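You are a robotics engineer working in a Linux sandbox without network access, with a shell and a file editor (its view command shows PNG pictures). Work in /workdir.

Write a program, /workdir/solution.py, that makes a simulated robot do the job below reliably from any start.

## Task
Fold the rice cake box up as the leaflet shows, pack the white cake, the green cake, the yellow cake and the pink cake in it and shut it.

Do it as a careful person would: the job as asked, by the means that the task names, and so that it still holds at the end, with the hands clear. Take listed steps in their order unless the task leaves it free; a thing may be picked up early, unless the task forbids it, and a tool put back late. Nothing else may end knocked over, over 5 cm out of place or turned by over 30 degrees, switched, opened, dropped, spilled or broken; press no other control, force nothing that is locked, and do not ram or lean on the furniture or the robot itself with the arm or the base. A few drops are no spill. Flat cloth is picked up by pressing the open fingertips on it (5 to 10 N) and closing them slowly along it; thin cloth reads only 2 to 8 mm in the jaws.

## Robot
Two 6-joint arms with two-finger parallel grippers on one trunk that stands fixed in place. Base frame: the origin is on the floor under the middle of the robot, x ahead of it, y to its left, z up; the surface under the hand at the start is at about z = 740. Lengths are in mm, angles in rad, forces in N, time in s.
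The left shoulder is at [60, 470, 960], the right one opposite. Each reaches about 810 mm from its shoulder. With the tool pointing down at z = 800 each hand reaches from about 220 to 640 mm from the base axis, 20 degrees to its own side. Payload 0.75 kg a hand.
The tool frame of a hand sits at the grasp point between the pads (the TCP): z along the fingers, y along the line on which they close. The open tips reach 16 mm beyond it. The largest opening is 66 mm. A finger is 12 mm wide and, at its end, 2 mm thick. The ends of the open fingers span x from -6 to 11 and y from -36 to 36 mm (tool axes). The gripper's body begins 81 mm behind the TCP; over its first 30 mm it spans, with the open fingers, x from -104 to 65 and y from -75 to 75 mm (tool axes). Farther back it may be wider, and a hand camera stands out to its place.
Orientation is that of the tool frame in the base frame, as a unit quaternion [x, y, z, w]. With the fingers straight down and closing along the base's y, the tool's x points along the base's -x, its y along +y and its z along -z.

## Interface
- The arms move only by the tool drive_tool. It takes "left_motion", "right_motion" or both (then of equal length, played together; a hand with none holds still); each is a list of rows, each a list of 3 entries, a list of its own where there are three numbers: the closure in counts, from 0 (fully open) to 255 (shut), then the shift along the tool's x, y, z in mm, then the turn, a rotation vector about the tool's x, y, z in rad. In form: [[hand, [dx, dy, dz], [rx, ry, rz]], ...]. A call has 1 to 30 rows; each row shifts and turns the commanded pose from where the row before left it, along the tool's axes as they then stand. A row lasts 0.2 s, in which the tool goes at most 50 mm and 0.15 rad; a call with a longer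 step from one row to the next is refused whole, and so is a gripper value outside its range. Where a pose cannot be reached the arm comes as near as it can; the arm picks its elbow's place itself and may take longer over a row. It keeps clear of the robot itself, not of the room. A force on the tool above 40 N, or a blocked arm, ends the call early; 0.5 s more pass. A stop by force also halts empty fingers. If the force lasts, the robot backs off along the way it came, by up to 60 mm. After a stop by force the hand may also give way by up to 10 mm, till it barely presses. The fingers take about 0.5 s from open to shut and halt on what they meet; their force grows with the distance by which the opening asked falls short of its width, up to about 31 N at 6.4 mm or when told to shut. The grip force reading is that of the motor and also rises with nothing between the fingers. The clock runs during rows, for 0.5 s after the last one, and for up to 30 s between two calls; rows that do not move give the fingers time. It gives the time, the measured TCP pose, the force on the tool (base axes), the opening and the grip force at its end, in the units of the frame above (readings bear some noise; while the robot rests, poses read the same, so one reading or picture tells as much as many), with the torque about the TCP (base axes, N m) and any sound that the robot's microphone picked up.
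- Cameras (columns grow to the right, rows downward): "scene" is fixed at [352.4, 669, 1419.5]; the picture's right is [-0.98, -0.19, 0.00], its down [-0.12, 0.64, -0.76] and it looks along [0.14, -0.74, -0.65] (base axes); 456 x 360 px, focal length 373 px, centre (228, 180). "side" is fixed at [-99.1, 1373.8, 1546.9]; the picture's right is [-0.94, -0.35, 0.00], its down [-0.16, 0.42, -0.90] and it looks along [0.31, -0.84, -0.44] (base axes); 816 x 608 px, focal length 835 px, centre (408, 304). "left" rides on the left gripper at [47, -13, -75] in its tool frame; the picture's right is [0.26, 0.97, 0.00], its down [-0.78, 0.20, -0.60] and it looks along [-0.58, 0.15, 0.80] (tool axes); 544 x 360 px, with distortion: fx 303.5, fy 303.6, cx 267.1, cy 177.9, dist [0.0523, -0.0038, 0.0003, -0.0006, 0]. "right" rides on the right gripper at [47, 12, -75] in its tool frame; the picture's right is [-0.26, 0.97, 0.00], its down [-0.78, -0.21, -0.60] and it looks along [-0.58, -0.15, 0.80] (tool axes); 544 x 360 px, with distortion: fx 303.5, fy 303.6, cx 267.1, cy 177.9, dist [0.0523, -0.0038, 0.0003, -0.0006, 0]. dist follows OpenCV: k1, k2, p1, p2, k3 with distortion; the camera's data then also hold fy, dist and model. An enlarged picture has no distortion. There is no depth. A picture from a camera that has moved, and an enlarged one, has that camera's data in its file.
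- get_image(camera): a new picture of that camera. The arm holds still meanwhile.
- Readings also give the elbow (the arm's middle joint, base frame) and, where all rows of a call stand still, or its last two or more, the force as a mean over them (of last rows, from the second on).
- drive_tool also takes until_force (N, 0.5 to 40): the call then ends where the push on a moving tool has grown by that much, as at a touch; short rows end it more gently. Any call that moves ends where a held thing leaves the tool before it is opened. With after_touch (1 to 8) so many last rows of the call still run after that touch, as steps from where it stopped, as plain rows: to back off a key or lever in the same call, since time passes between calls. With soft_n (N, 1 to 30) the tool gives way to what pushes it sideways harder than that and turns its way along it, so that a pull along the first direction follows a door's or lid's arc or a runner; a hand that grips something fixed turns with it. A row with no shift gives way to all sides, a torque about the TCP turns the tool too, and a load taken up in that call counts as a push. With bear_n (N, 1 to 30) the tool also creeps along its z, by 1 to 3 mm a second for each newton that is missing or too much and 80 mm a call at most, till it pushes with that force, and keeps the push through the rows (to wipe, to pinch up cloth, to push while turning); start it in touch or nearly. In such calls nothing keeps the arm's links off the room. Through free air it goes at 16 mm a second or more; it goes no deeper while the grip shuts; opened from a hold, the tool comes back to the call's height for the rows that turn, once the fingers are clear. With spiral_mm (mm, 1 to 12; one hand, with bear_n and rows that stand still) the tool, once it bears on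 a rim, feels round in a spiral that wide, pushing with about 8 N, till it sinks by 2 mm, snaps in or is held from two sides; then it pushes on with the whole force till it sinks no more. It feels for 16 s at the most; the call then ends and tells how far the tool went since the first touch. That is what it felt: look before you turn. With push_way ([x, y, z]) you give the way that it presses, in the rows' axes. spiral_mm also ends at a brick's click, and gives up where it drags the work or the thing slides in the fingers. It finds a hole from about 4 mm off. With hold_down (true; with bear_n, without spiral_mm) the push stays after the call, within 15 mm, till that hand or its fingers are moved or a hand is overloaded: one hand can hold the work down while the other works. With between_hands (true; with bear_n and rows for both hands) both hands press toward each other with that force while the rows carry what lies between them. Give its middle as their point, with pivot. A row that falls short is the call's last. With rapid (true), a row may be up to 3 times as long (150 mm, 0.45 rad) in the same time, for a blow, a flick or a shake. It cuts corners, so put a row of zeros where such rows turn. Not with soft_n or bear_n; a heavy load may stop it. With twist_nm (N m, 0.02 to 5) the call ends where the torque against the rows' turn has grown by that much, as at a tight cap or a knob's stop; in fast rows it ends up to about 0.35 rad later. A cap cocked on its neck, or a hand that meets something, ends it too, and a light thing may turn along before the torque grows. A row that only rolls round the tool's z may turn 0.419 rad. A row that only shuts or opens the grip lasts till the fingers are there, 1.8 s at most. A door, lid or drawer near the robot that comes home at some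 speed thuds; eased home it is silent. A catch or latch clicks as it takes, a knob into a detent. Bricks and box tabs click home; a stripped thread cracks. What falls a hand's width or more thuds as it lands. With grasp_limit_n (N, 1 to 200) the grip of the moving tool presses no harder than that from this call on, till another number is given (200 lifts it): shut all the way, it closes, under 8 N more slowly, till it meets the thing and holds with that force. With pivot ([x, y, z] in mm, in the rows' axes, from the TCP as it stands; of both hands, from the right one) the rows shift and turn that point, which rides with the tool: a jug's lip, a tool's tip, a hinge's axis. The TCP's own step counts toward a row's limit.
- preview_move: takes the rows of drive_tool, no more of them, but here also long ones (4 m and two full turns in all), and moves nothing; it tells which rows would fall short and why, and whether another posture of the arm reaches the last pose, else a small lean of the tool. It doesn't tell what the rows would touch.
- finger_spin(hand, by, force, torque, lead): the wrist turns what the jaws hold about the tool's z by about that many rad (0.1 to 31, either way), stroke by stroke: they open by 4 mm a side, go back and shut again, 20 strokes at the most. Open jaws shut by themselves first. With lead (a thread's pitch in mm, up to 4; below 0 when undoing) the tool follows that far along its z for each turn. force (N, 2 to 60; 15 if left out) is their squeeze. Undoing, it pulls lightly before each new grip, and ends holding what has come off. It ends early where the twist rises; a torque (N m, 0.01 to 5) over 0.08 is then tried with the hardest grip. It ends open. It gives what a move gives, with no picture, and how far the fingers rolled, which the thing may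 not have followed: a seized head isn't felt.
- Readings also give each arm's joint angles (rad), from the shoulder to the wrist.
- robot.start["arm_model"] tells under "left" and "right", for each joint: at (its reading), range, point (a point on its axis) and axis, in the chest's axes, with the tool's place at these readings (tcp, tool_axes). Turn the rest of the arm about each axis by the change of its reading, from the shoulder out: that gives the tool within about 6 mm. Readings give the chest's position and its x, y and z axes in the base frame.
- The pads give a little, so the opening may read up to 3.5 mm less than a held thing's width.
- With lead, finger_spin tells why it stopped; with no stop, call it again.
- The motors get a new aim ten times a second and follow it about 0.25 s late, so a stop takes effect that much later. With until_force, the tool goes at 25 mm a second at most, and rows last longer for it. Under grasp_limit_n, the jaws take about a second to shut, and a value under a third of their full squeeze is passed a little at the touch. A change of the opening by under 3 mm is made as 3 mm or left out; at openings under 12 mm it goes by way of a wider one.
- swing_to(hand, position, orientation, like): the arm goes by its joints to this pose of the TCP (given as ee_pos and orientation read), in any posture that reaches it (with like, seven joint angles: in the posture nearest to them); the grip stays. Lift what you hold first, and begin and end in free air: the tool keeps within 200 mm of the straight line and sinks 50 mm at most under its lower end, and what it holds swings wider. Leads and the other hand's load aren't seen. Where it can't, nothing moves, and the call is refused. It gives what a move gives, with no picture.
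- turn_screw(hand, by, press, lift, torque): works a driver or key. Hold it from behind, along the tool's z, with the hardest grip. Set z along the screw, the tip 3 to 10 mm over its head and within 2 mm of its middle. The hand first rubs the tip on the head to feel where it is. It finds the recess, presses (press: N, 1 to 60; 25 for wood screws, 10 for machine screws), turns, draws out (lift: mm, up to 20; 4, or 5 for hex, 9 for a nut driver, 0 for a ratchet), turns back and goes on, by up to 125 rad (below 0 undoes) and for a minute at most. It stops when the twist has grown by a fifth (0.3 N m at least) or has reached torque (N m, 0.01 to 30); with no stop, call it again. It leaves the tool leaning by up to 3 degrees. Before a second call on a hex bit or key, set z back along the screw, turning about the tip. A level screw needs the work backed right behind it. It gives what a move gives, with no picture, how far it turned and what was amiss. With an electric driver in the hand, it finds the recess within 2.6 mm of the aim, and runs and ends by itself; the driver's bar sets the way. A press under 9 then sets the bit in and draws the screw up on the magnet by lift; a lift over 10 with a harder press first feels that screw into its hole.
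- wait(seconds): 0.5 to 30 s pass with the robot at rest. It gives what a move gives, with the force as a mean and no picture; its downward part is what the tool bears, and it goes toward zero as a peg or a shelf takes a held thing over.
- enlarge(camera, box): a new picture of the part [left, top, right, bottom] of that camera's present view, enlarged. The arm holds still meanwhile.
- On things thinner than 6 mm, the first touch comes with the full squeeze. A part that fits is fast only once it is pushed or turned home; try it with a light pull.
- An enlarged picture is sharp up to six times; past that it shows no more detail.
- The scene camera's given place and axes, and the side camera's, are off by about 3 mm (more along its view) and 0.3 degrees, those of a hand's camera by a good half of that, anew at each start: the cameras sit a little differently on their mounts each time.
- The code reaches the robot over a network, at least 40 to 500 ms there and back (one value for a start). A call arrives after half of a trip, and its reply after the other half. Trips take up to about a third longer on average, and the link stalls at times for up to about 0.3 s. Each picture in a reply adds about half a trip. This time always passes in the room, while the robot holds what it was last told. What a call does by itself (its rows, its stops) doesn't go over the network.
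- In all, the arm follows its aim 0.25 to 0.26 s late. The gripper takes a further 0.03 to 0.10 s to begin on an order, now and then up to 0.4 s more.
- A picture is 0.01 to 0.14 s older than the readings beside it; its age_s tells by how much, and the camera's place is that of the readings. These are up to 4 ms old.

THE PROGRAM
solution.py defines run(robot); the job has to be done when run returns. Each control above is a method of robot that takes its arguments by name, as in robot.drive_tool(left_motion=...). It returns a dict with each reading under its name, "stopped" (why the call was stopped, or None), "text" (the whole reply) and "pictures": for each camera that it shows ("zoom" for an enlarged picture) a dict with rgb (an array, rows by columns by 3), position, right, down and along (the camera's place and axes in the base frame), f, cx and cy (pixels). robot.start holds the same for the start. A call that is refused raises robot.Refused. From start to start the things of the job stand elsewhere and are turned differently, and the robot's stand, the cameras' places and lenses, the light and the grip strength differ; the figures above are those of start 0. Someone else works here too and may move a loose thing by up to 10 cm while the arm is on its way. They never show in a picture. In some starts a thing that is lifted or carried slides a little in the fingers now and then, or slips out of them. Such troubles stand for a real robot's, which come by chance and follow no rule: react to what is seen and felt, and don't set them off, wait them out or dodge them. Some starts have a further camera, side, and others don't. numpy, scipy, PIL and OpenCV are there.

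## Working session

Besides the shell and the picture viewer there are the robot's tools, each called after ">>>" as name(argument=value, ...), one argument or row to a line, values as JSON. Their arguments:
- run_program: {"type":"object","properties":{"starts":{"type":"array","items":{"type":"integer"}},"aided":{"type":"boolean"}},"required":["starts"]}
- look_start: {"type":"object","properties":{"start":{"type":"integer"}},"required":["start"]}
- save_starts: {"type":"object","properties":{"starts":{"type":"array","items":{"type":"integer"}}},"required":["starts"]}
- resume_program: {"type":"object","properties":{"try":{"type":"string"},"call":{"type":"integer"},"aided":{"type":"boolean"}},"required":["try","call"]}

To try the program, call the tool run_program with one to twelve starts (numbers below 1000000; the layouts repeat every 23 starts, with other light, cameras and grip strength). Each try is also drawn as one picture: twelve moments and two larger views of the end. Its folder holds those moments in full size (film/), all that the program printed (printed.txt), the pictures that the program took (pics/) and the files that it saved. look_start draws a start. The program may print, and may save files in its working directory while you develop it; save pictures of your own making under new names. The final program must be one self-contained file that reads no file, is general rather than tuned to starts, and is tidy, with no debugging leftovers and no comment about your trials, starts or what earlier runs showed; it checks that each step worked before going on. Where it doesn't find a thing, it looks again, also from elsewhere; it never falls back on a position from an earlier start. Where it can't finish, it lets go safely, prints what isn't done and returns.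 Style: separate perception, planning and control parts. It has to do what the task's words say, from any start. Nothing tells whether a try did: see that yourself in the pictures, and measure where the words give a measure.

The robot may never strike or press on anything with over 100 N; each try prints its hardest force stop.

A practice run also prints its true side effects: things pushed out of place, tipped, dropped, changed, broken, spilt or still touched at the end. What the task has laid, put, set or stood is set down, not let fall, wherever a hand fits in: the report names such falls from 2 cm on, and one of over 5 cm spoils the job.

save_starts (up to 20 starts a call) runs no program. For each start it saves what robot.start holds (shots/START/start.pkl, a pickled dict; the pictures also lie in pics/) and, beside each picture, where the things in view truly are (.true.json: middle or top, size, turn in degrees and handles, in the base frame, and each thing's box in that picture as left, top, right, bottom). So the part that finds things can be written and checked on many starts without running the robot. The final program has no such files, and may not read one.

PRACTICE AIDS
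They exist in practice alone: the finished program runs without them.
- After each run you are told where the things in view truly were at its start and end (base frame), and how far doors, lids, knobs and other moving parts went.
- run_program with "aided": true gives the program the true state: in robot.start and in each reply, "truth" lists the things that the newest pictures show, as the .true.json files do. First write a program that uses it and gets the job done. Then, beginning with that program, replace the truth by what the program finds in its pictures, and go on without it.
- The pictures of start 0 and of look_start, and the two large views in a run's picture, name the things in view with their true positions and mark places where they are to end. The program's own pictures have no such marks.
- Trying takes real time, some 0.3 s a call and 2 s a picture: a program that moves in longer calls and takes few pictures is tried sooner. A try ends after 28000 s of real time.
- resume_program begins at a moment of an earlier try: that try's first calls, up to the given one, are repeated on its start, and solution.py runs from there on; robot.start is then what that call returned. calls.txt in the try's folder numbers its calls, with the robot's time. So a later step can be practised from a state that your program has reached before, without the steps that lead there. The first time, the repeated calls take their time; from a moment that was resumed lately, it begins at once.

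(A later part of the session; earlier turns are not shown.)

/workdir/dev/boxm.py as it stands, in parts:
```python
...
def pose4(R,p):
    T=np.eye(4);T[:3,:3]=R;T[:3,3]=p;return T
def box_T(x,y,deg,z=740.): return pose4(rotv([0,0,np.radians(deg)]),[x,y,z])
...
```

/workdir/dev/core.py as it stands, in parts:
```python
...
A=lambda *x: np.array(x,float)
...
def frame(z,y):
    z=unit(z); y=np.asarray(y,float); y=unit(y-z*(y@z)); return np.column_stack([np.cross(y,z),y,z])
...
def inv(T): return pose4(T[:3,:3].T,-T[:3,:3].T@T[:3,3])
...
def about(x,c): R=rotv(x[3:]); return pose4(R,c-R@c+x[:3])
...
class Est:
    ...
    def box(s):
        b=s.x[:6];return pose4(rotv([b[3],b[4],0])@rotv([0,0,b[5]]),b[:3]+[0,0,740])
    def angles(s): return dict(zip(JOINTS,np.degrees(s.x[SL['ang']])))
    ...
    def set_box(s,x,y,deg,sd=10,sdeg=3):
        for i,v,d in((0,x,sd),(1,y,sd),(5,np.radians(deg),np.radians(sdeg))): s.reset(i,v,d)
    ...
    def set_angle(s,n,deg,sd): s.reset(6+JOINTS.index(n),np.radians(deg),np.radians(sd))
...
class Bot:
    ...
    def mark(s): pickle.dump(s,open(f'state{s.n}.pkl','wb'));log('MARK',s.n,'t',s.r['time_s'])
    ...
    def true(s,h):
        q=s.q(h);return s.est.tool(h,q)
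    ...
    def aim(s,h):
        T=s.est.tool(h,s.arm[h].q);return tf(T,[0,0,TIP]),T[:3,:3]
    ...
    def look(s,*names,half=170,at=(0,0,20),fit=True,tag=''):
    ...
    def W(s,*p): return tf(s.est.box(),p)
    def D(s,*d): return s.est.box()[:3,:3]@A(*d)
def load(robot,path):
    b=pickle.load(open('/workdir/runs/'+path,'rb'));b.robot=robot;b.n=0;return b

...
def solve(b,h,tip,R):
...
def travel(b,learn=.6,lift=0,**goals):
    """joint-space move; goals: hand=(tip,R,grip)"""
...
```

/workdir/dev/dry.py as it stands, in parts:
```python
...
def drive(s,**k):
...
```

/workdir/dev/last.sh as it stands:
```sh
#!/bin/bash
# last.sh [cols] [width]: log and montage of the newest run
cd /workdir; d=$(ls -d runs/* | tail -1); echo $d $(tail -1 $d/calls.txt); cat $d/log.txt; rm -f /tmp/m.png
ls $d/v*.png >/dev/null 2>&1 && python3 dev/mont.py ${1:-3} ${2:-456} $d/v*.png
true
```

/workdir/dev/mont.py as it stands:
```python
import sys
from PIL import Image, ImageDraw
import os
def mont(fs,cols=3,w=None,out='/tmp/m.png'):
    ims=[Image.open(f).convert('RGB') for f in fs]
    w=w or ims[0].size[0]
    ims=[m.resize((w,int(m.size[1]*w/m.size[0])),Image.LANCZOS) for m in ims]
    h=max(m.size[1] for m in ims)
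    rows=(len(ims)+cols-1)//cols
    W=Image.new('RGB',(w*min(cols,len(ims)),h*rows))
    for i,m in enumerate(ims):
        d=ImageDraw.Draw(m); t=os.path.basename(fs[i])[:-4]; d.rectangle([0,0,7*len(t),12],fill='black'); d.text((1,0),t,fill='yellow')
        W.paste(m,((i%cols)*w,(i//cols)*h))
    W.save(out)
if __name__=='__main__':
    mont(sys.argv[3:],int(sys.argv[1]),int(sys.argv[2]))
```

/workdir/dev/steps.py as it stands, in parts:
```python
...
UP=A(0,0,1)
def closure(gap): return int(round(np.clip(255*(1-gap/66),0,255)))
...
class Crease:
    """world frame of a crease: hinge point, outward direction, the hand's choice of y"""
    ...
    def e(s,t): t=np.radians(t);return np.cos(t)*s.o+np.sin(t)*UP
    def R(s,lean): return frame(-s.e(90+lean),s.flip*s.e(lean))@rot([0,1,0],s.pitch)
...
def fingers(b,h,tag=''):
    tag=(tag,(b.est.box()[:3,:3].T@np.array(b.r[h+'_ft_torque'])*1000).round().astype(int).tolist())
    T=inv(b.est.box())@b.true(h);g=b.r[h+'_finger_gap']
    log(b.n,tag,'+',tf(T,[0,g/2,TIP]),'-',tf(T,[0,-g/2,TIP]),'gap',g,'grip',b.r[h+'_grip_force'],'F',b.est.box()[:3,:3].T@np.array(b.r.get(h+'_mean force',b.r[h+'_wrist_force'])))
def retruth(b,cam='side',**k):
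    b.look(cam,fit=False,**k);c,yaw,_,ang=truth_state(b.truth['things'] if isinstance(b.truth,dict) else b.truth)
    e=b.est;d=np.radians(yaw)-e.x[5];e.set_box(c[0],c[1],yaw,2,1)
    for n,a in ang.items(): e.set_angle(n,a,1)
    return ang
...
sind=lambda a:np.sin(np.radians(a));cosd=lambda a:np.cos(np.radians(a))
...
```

View /tmp/m.png

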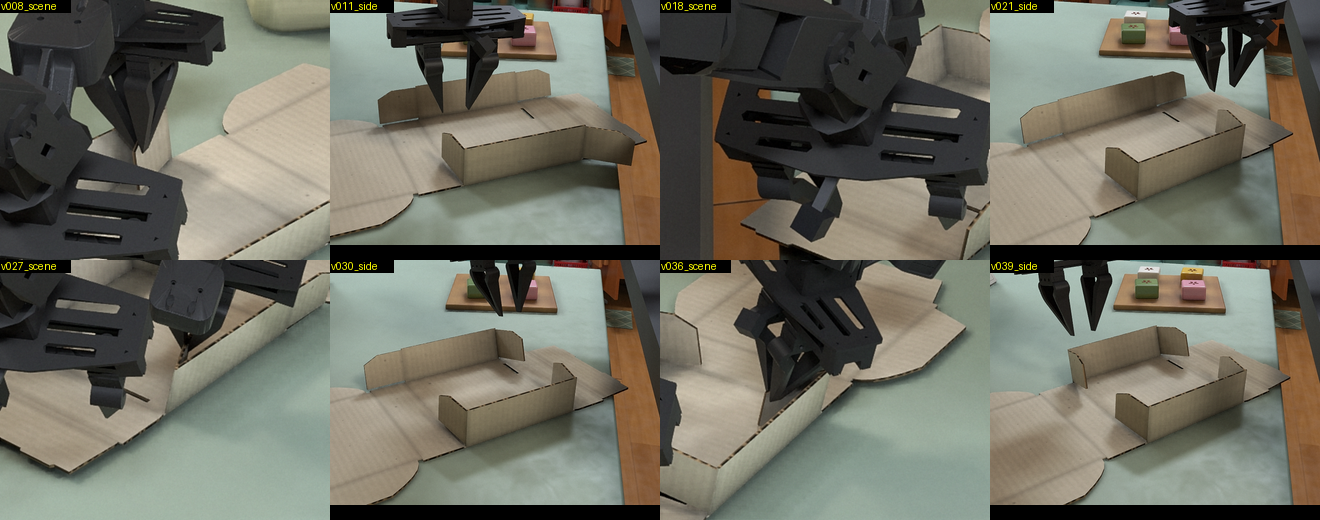

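```bash
cd /workdir
cat > /tmp/k.py <<'EOF'
import sys,os;sys.path.insert(0,'/workdir/dev');os.chdir('/tmp/dry')
from steps import *
b=load(None,'031_start1/state39.pkl');h='right'
def Rf(lam,p,flip):
    z=b.D(sind(lam),0,-cosd(lam));y=b.D(cosd(lam),0,sind(lam));z=z*cosd(p)+b.D(0,1,0)*sind(p);return frame(z,flip*y)
for pose in ((390,200,30),(380,215,35),(370,170,30),(400,200,15),(345,180,5),(330,160,0),(320,140,-10),(380,220,55)):
    b.est.set_box(*pose);out=[]
    for lam in(0,10,20,30):
        ok=None
        for p in range(0,46,3):
            try:
                q=solve(b,h,b.W(-78,-40,14),Rf(lam,p,-1))
                if np.degrees(q[2])>32: ok=(p,np.degrees(q).round().astype(int).tolist());break
            except RuntimeError: pass
        out.append((lam,ok))
    print(pose,[(l,o and o[0]) for l,o in out],out[2][1])
print(Rf(0,0,-1))
EOF
python3 /tmp/k.py
```

```text
(390, 200, 30) [(0, None), (10, 18), (20, 3), (30, 0)] (3, [68, 67, 35, -12, 60, -48])
(380, 215, 35) [(0, None), (10, 30), (20, 6), (30, 0)] (6, [68, 67, 35, -7, 57, -56])
(370, 170, 30) [(0, 15), (10, 0), (20, 0), (30, 0)] (0, [70, 58, 54, -16, 53, -42])
(400, 200, 15) [(0, 30), (10, 18), (20, 12), (30, 6)] (12, [69, 66, 38, -11, 54, -34])
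(345, 180, 5) [(0, 15), (10, 9), (20, 6), (30, 3)] (6, [77, 66, 37, -19, 65, -13])
(330, 160, 0) [(0, 9), (10, 6), (20, 3), (30, 3)] (3, [79, 66, 38, -21, 70, -6])
(320, 140, -10) [(0, 6), (10, 3), (20, 3), (30, 6)] (3, [81, 68, 34, -21, 76, 5])
(380, 220, 55) [(0, None), (10, None), (20, None), (30, 0)] None
[[ 8.19152045e-01 -5.73576435e-01 -1.17126594e-05]
 [-5.73576423e-01 -8.19152023e-01 -2.22856760e-04]
 [ 1.18230937e-04  1.89271676e-04 -9.99999975e-01]]
```

```bash
cd /workdir; cat >> dev/steps.py <<'EOF'
class Grasp:
    """the left hand pinching the left wall"""
    def __init__(s,b,u=10,h='left',upright=90):
        s.b=b;s.h=h;c=Crease(b,(u,86.5),(0,1),49.3);t=b.est.angles()['sideL']
        travel(b,lift=15,**{h:(c.H+75*c.e(t),c.R(t-90),closure(40))});b.drive(learn=.8,**{h:[(c.H+58*c.e(t),)]});b.drive(step=15,learn=.6,**{h:[(c.H+26*c.e(t),)]})
        b.arm[h].grip=255;b.drive(hold=2,grasp_limit_n=200,**{h:[(None,)]});b.drive(**{h:[(c.H+26*c.e(upright),c.R(upright-90))]});fingers(b,h,'pinched')
        s.G=inv(b.est.box())@pose4(c.R(upright-90),c.H+26*c.e(upright));b.est.set_angle('sideL',upright,2)
    def at(s,B,lift=0): T=B@s.G;return (T[:3,3]+lift*UP,T[:3,:3])
    def pitched(s,deg): return s.at(s.b.est.box()@about(A(0,0,0,0,np.radians(deg),0),A(81.5,0,0)))
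    def move(s,*goal):
        b=s.b;X=b.est.x;x0=A(X[0],X[1],np.degrees(X[5]));G0=inv(b.true(s.h))@b.est.box()
        b.drive(step=15,turn=.07,learn=.8,**{s.h:[s.at(box_T(*(x0+k*(A(*goal)-x0))),1.5) for k in np.linspace(0,1,5)[1:]]});b.drive(hold=1,**{s.h:[s.at(box_T(*goal))]})
        B=b.true(s.h)@G0;b.est.set_box(B[0,3],B[1,3],np.degrees(np.arctan2(B[1,0],B[0,0])),4,2)
    def release(s):
        b=s.b;h=s.h;b.arm[h].grip=closure(36);b.drive(learn=.6,**{h:[(None,),(None,),(b.aim(h)[0]+60*UP,)]})
def front_pose(b,u,z,lam,g,p,v,finger):
    y=b.D(cosd(lam),0,sind(lam));zt=b.D(sind(lam),0,-cosd(lam))*cosd(p)+b.D(0,1,0)*sind(p)
    return (b.W(u,v,z+5.5*sind(p))-finger*g/2*y,frame(zt,-y),closure(g))
def front1(b,G,p=15,v=-42,h='right'):
    P=lambda u,z,lam=10:front_pose(b,u,z,lam,66,p,v,-1)
    b.drive(hold=1,turn=.05,left=[G.pitched(5)])
    travel(b,lift=10,right=P(-198,70));b.drive(learn=.8,right=[P(-198,20)]);b.drive(learn=.5,right=[P(-196,8)]);b.look('side',at=(-120,0,20),half=130,fit=False)
    b.drive(step=6,right=[P(-183,12),P(-173,29),P(-158,50)],left=[G.pitched(5),G.pitched(3),G.pitched(0)]);b.look('side',at=(-120,0,20),half=130,fit=False)
    b.drive(step=10,right=[P(-138,64),P(-110,72),P(-80,72),P(-58,62),P(-48,52)]);fingers(b,h);b.look('side',at=(-80,0,20),half=130,fit=False)
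    b.drive(step=20,right=[P(-58,66),P(-90,80),P(-145,80),P(-150,115)])
def front2(b,p=15,v=-42,h='right'):
    P=lambda u,z,lam,g:front_pose(b,u,z,lam,g,p,v,1)
    b.drive(learn=.8,right=[P(-145,115,22,45),P(-145,66,22,45)])
    b.drive(step=10,right=[P(-100,68,22,45),P(-70,66,22,45),P(-48,57,18,45)]);fingers(b,h);b.look('side',at=(-80,0,20),half=130,fit=False)
    b.drive(step=5,hold=1,right=[P(-46,44,14,40),P(-51,30,8,33.5)]);fingers(b,h);b.look('side',at=(-80,0,20),half=130,fit=False)
    b.drive(step=4,hold=1,right=[P(-60,20,3,24),P(-70,16,0,13.5)]);fingers(b,h);b.look('side',at=(-80,0,20),half=130,fit=False)
    b.arm[h].grip=255;b.drive(hold=3,right=[(None,)]);fingers(b,h);b.look('side',at=(-80,0,20),half=130,fit=False)
    b.arm[h].grip=closure(40);b.drive(hold=2,right=[(None,)]);T=b.aim(h);b.drive(right=[(T[0]-70*T[1][:,2],)])
EOF
cat > solution.py <<'EOF'
import sys; sys.path.insert(0,'/workdir/dev')
from steps import *
def run(robot):
    b=load(robot,'031_start1/state39.pkl');e=b.est
    b.drive(left=[(b.aim('left')[0]+20*UP,)])
    G=Grasp(b);G.move(390,185,30);retruth(b,half=220);b.mark()
    front1(b,G);retruth(b,half=220);b.mark()
    G.move(370,170,30);retruth(b,half=220);b.mark()
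    front2(b);retruth(b,half=220);b.mark()
EOF
python3 dev/dry.py 2>&1 | tail -12
```

```text
    front1(b,G);retruth(b,half=220);b.mark()
    ~~~~~~^^^^^
  File "/workdir/dev/steps.py", line 189, in front1
    b.drive(step=10,right=[P(-138,64),P(-110,72),P(-80,72),P(-58,62),P(-48,52)]);fingers(b,h);b.look('side',at=(-80,0,20),half=130,fit=False)
    ~~~~~~~^^^^^^^^^^^^^^^^^^^^^^^^^^^^^^^^^^^^^^^^^^^^^^^^^^^^^^^^^^^^^^^^^^^^^
  File "/workdir/dev/dry.py", line 10, in drive
    s.trace=[];r=old(s,**k)
                 ~~~^^^^^^^
  File "/workdir/dev/core.py", line 186, in drive
    if e>3: raise RuntimeError(f'unreachable {h} {T[:3,3].round()} {e:.0f} {np.degrees(qn).round()}')
            ^^^^^^^^^^^^^^^^^^^^^^^^^^^^^^^^^^^^^^^^^^^^^^^^^^^^^^^^^^^^^^^^^^^^^^^^^^^^^^^^^^^^^^^^^
RuntimeError: unreachable right [361. 115. 834.] 7 [ 61.  68.  19.   8.  76. -61.]
```

```bash
cd /workdir; python3 - <<'EOF'
s=open('dev/steps.py').read()
s=s.replace("P=lambda u,z,lam=10:front_pose(b,u,z,lam,66,p,v,-1)","P=lambda u,z,lam=10,g=66:front_pose(b,u,z,lam,g,p,v,-1)")
s=s.replace("[P(-138,64),P(-110,72),P(-80,72),P(-58,62),P(-48,52)]","[P(-138,64,14),P(-110,72,18,56),P(-80,72,22,46),P(-58,62,25,40),P(-48,52,25,40)]")
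s=s.replace("[P(-58,66),P(-90,80),P(-145,80),P(-150,115)]","[P(-58,66,25,40),P(-90,80,22,46),P(-145,80,15),P(-150,115,15)]")
open('dev/steps.py','w').write(s)
EOF
python3 dev/dry.py 2>&1 | tail -8
```

```text
 dry ok
```

>>> resume_program(
  try="031_start1",
  call=195,
  aided=true,
)

```text
start 1: the program ran to its end; ended at 387 s after 35 calls; force stops 0; side effects: cake box left side is still touched; picture: runs/032_start1/film.png
truly, at the start (base frame, mm): rice cake box middle [379.0, 185.0, 741.0], turned -81.0 degrees; white cake middle [490.0, -224.0, 767.0], turned 96.0 degrees; rice cake box inside top [380.0, 185.0, 743.0], turned -81.0 degrees; green cake middle [477.0, -129.0, 767.0], turned 104.0 degrees; yellow cake middle [395.0, -237.0, 767.0], turned 92.0 degrees; pink cake middle [381.0, -142.0, 767.0], turned 100.0 degrees; cake board middle [436.0, -183.0, 746.0], turned 98.0 degrees; rice cake box right front ear middle [290.0, 59.0, 741.0], turned to -0.0 degrees (shut 90.0, open 0.0); rice cake box wall top middle [246.0, 164.0, 741.0], turned to -0.0 degrees (shut 90.0, open 0.0); rice cake box front wall middle [274.0, 169.0, 741.0], turned to -0.0 degrees (shut 90.0, open 0.0); rice cake box inner wall middle [219.0, 160.0, 741.0], turned to -0.0 degrees (shut 90.0, open 0.0); rice cake box right side middle [396.0, 75.0, 741.0], turned to 0.0 degrees (shut 90.0, open 0.0); rice cake box left front ear middle [255.0, 278.0, 741.0], turned to -0.0 degrees (shut 90.0, open 0.0); rice cake box left side middle [362.0, 295.0, 741.0], turned to 0.0 degrees (shut 90.0, open 0.0); rice cake box right back ear middle [500.0, 92.0, 741.0], turned to 0.0 degrees (shut 90.0, open 0.0); rice cake box back wall middle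 [484.0, 202.0, 741.0], turned to -0.0 degrees (shut 90.0, open 0.0)
truly, at the end (base frame, mm): rice cake box middle [370.0, 173.0, 741.0], turned -59.0 degrees; white cake middle [490.0, -224.0, 767.0], turned 96.0 degrees; rice cake box inside top [371.0, 174.0, 743.0], turned -59.0 degrees; green cake middle [477.0, -129.0, 767.0], turned 104.0 degrees; yellow cake middle [395.0, -237.0, 767.0], turned 92.0 degrees; pink cake middle [381.0, -142.0, 767.0], turned 100.0 degrees; rice cake box left side middle [326.0, 247.0, 766.0], turned to 90.1 degrees (shut 90.0, open 0.0); rice cake box right front ear middle [332.0, 75.0, 773.0], turned to 81.6 degrees (shut 90.0, open 0.0); rice cake box left back ear middle [409.0, 265.0, 766.0], turned to 83.7 degrees (shut 90.0, open 0.0); rice cake box left front ear middle [267.0, 180.0, 766.0], turned to 76.9 degrees (shut 90.0, open 0.0); rice cake box right side middle [417.0, 93.0, 765.0], turned to 74.6 degrees (shut 90.0, open 0.0); rice cake box inner wall middle [240.0, 97.0, 770.0], turned to -0.6 degrees (shut 90.0, open 0.0); rice cake box front wall middle [278.0, 119.0, 744.0], turned to 5.5 degrees (shut 90.0, open 0.0); rice cake box wall top middle [255.0, 106.0, 749.0], turned to 45.5 degrees (shut 90.0, open 0.0); rice cake box back wall middle [461.0, 227.0, 741.0], turned to 0.0 degrees (shut 90.0, open 0.0); rice cake box right back ear middle [475.0, 157.0, 772.0], turned to 80.4 degrees (shut 90.0, open 0.0)
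truly, parts that move: rice cake box right front ear turns from 90 (shut) to 0 (open) degrees: -0 at the start, -1.1 to 153.6 on the way, 81.6 at the end; rice cake box wall top turns from 90 (shut) to 0 (open) degrees: -0 at the start, -0 to 45.5 on the way, 45.5 at the end; rice cake box front wall turns from 90 (shut) to 0 (open) degrees: -0 at the start, -1.2 to 18.8 on the way, 5.5 at the end; rice cake box inner wall turns from 90 (shut) to 0 (open) degrees: -0 at the start, -0.6 to 9.4 on the way, -0.6 at the end; rice cake box right side turns from 90 (shut) to 0 (open) degrees: 0 at the start, 0 to 75.7 on the way, 74.6 at the end; rice cake box left front ear turns from 90 (shut) to 0 (open) degrees: -0 at the start, -36.2 to 145.1 on the way, 76.9 at the end; rice cake box left side turns from 90 (shut) to 0 (open) degrees: 0 at the start, 0 to 90.1 on the way, 90.1 at the end; rice cake box right back ear turns from 90 (shut) to 0 (open) degrees: 0 at the start, -1.1 to 152.1 on the way, 80.4 at the end
```

```bash
cd /workdir; dev/last.sh 4 380
```

```text
runs/032_start1 230 386.4 s enlarge
6 ('pinched', [-109, 77, -50]) + [13.1, 86.4, 28.4] - [13.2, 84.5, 28.4] gap 1.9 grip 33.7 F [-0.7, 4.6, 1.3]
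9  TRUE [396.0, 183.0, 743.0] 30.0 1 front=1 sideL=89 sideR=75 fearL=77 fearR=82 bearL=84 bearR=81
MARK 9 t 348.3
14  TRUE [398.0, 184.0, 749.0] 30.0 5 front=-1 back=5 sideL=90 sideR=75 fearL=77 fearR=82 bearL=84 bearR=80
16  TRUE [402.0, 190.0, 742.0] 32.0 0 front=19 top=11 inner=9 sideL=88 sideR=75 fearL=78 fearR=82 bearL=84 bearR=80
17 ('', [39, -92, -60]) + [-48.4, -45.4, 51.6] - [-12.2, -45.5, 68.3] gap 39.9 grip 0.0 F [-11.2, -6.0, 1.4]
18  TRUE [398.0, 186.0, 742.0] 31.0 1 front=6 top=46 sideL=89 sideR=75 fearL=77 fearR=81 bearL=84 bearR=80
20  TRUE [398.0, 186.0, 742.0] 30.0 1 front=6 top=46 sideL=89 sideR=75 fearL=77 fearR=81 bearL=84 bearR=80
MARK 20 t 365.5
23  TRUE [369.0, 174.0, 742.0] 30.0 0 front=6 top=46 sideL=90 sideR=75 fearL=77 fearR=81 bearL=84 bearR=80
MARK 23 t 368.9
25 ('', [-26, -66, -70]) + [-90.4, -43.2, 45.0] - [-47.5, -43.5, 58.9] gap 45.1 grip 0.0 F [-8.3, -4.8, 0.9]
26  TRUE [369.0, 173.0, 742.0] 30.0 0 front=6 top=46 sideL=90 sideR=75 fearL=77 fearR=81 bearL=84 bearR=80
27 ('', [-28, -88, -70]) + [-82.6, -42.3, 29.5] - [-49.7, -42.3, 34.1] gap 33.2 grip 0.0 F [-10.6, -5.7, 2.0]
28  TRUE [369.0, 173.0, 742.0] 30.0 0 front=6 top=46 sideL=90 sideR=75 fearL=77 fearR=85 bearL=84 bearR=80
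29 ('', [-61, -126, 60]) + [-83.5, -42.2, 20.4] - [-69.4, -42.2, 20.4] gap 14.1 grip 0.0 F [-12.6, -7.4, 1.0]
30  TRUE [369.0, 173.0, 742.0] 30.0 0 front=6 top=46 sideL=90 sideR=74 fearL=77 fearR=85 bearL=84 bearR=80
31 ('', [68, -62, 20]) + [-76.8, -42.1, 20.7] - [-74.9, -42.1, 20.7] gap 1.9 grip 32.8 F [-12.7, -7.3, 2.2]
32  TRUE [370.0, 173.0, 742.0] 31.0 0 front=6 top=46 sideL=90 sideR=75 fearL=77 fearR=91 bearL=84 bearR=80
35  TRUE [370.0, 173.0, 741.0] 31.0 0 front=6 top=46 sideL=90 sideR=75 fearL=77 fearR=82 bearL=84 bearR=80
MARK 35 t 386.0
```

View /tmp/m.png

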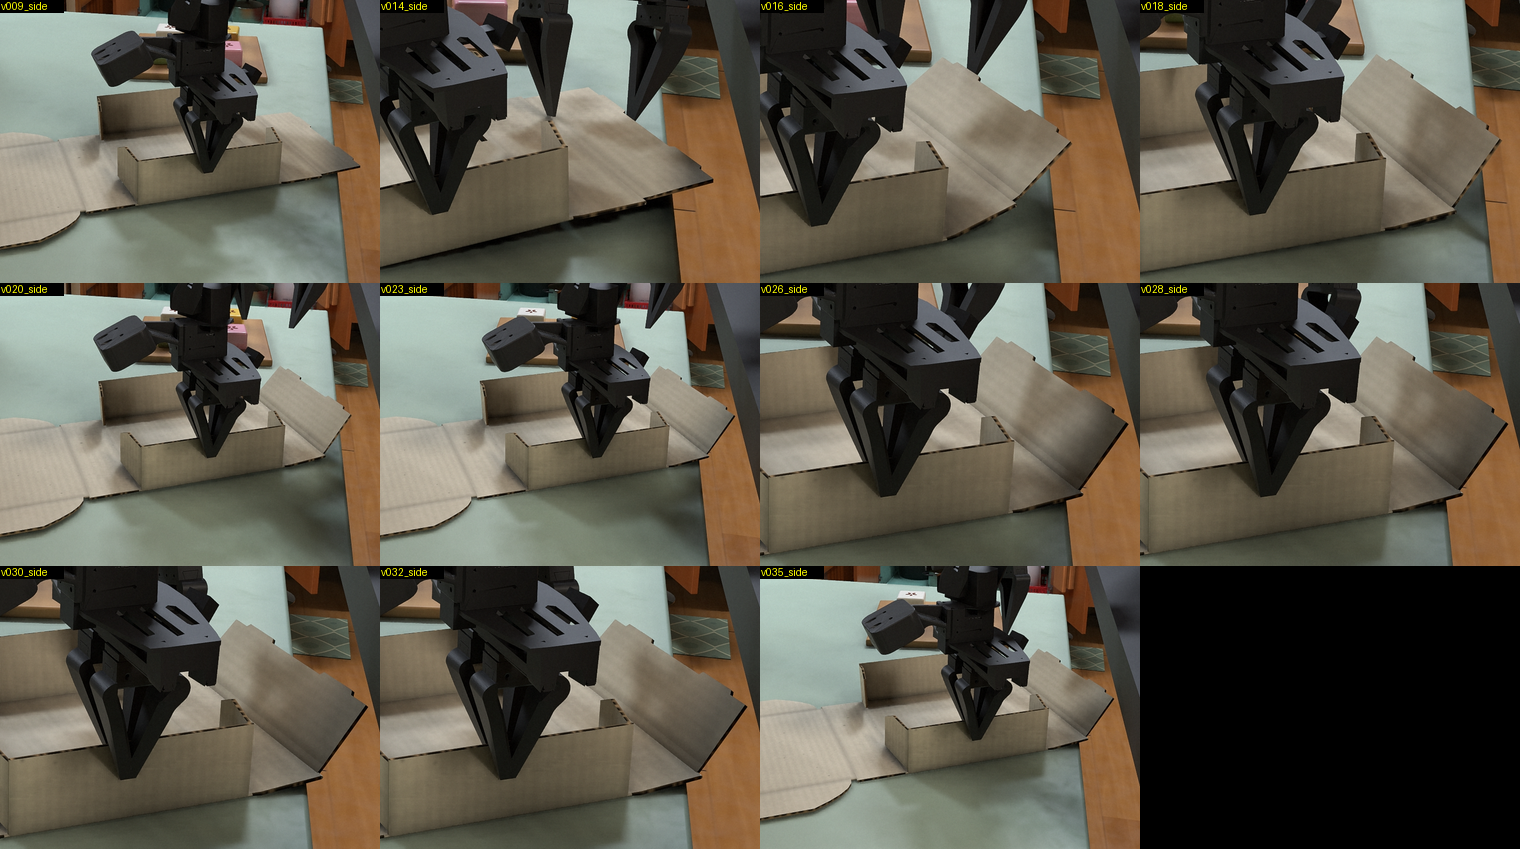

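```bash
cd /workdir; wc -l dev/*.py; cat solution.py; ls runs | tail -5
```

```text
   67 dev/base.py
  132 dev/boxm.py
   36 dev/cal1.py
   32 dev/cal2.py
  298 dev/core.py
   20 dev/dry.py
   23 dev/fric.py
   29 dev/kin.py
   16 dev/mont.py
  198 dev/steps.py
   15 dev/top.py
  866 total
import sys; sys.path.insert(0,'/workdir/dev')
from steps import *
def run(robot):
    b=load(robot,'031_start1/state39.pkl');e=b.est
    b.drive(left=[(b.aim('left')[0]+20*UP,)])
    G=Grasp(b);G.move(390,185,30);retruth(b,half=220);b.mark()
    front1(b,G);retruth(b,half=220);b.mark()
    G.move(370,170,30);retruth(b,half=220);b.mark()
    front2(b);retruth(b,half=220);b.mark()
028_start1
029_start1
030_start1
031_start1
032_start1
```

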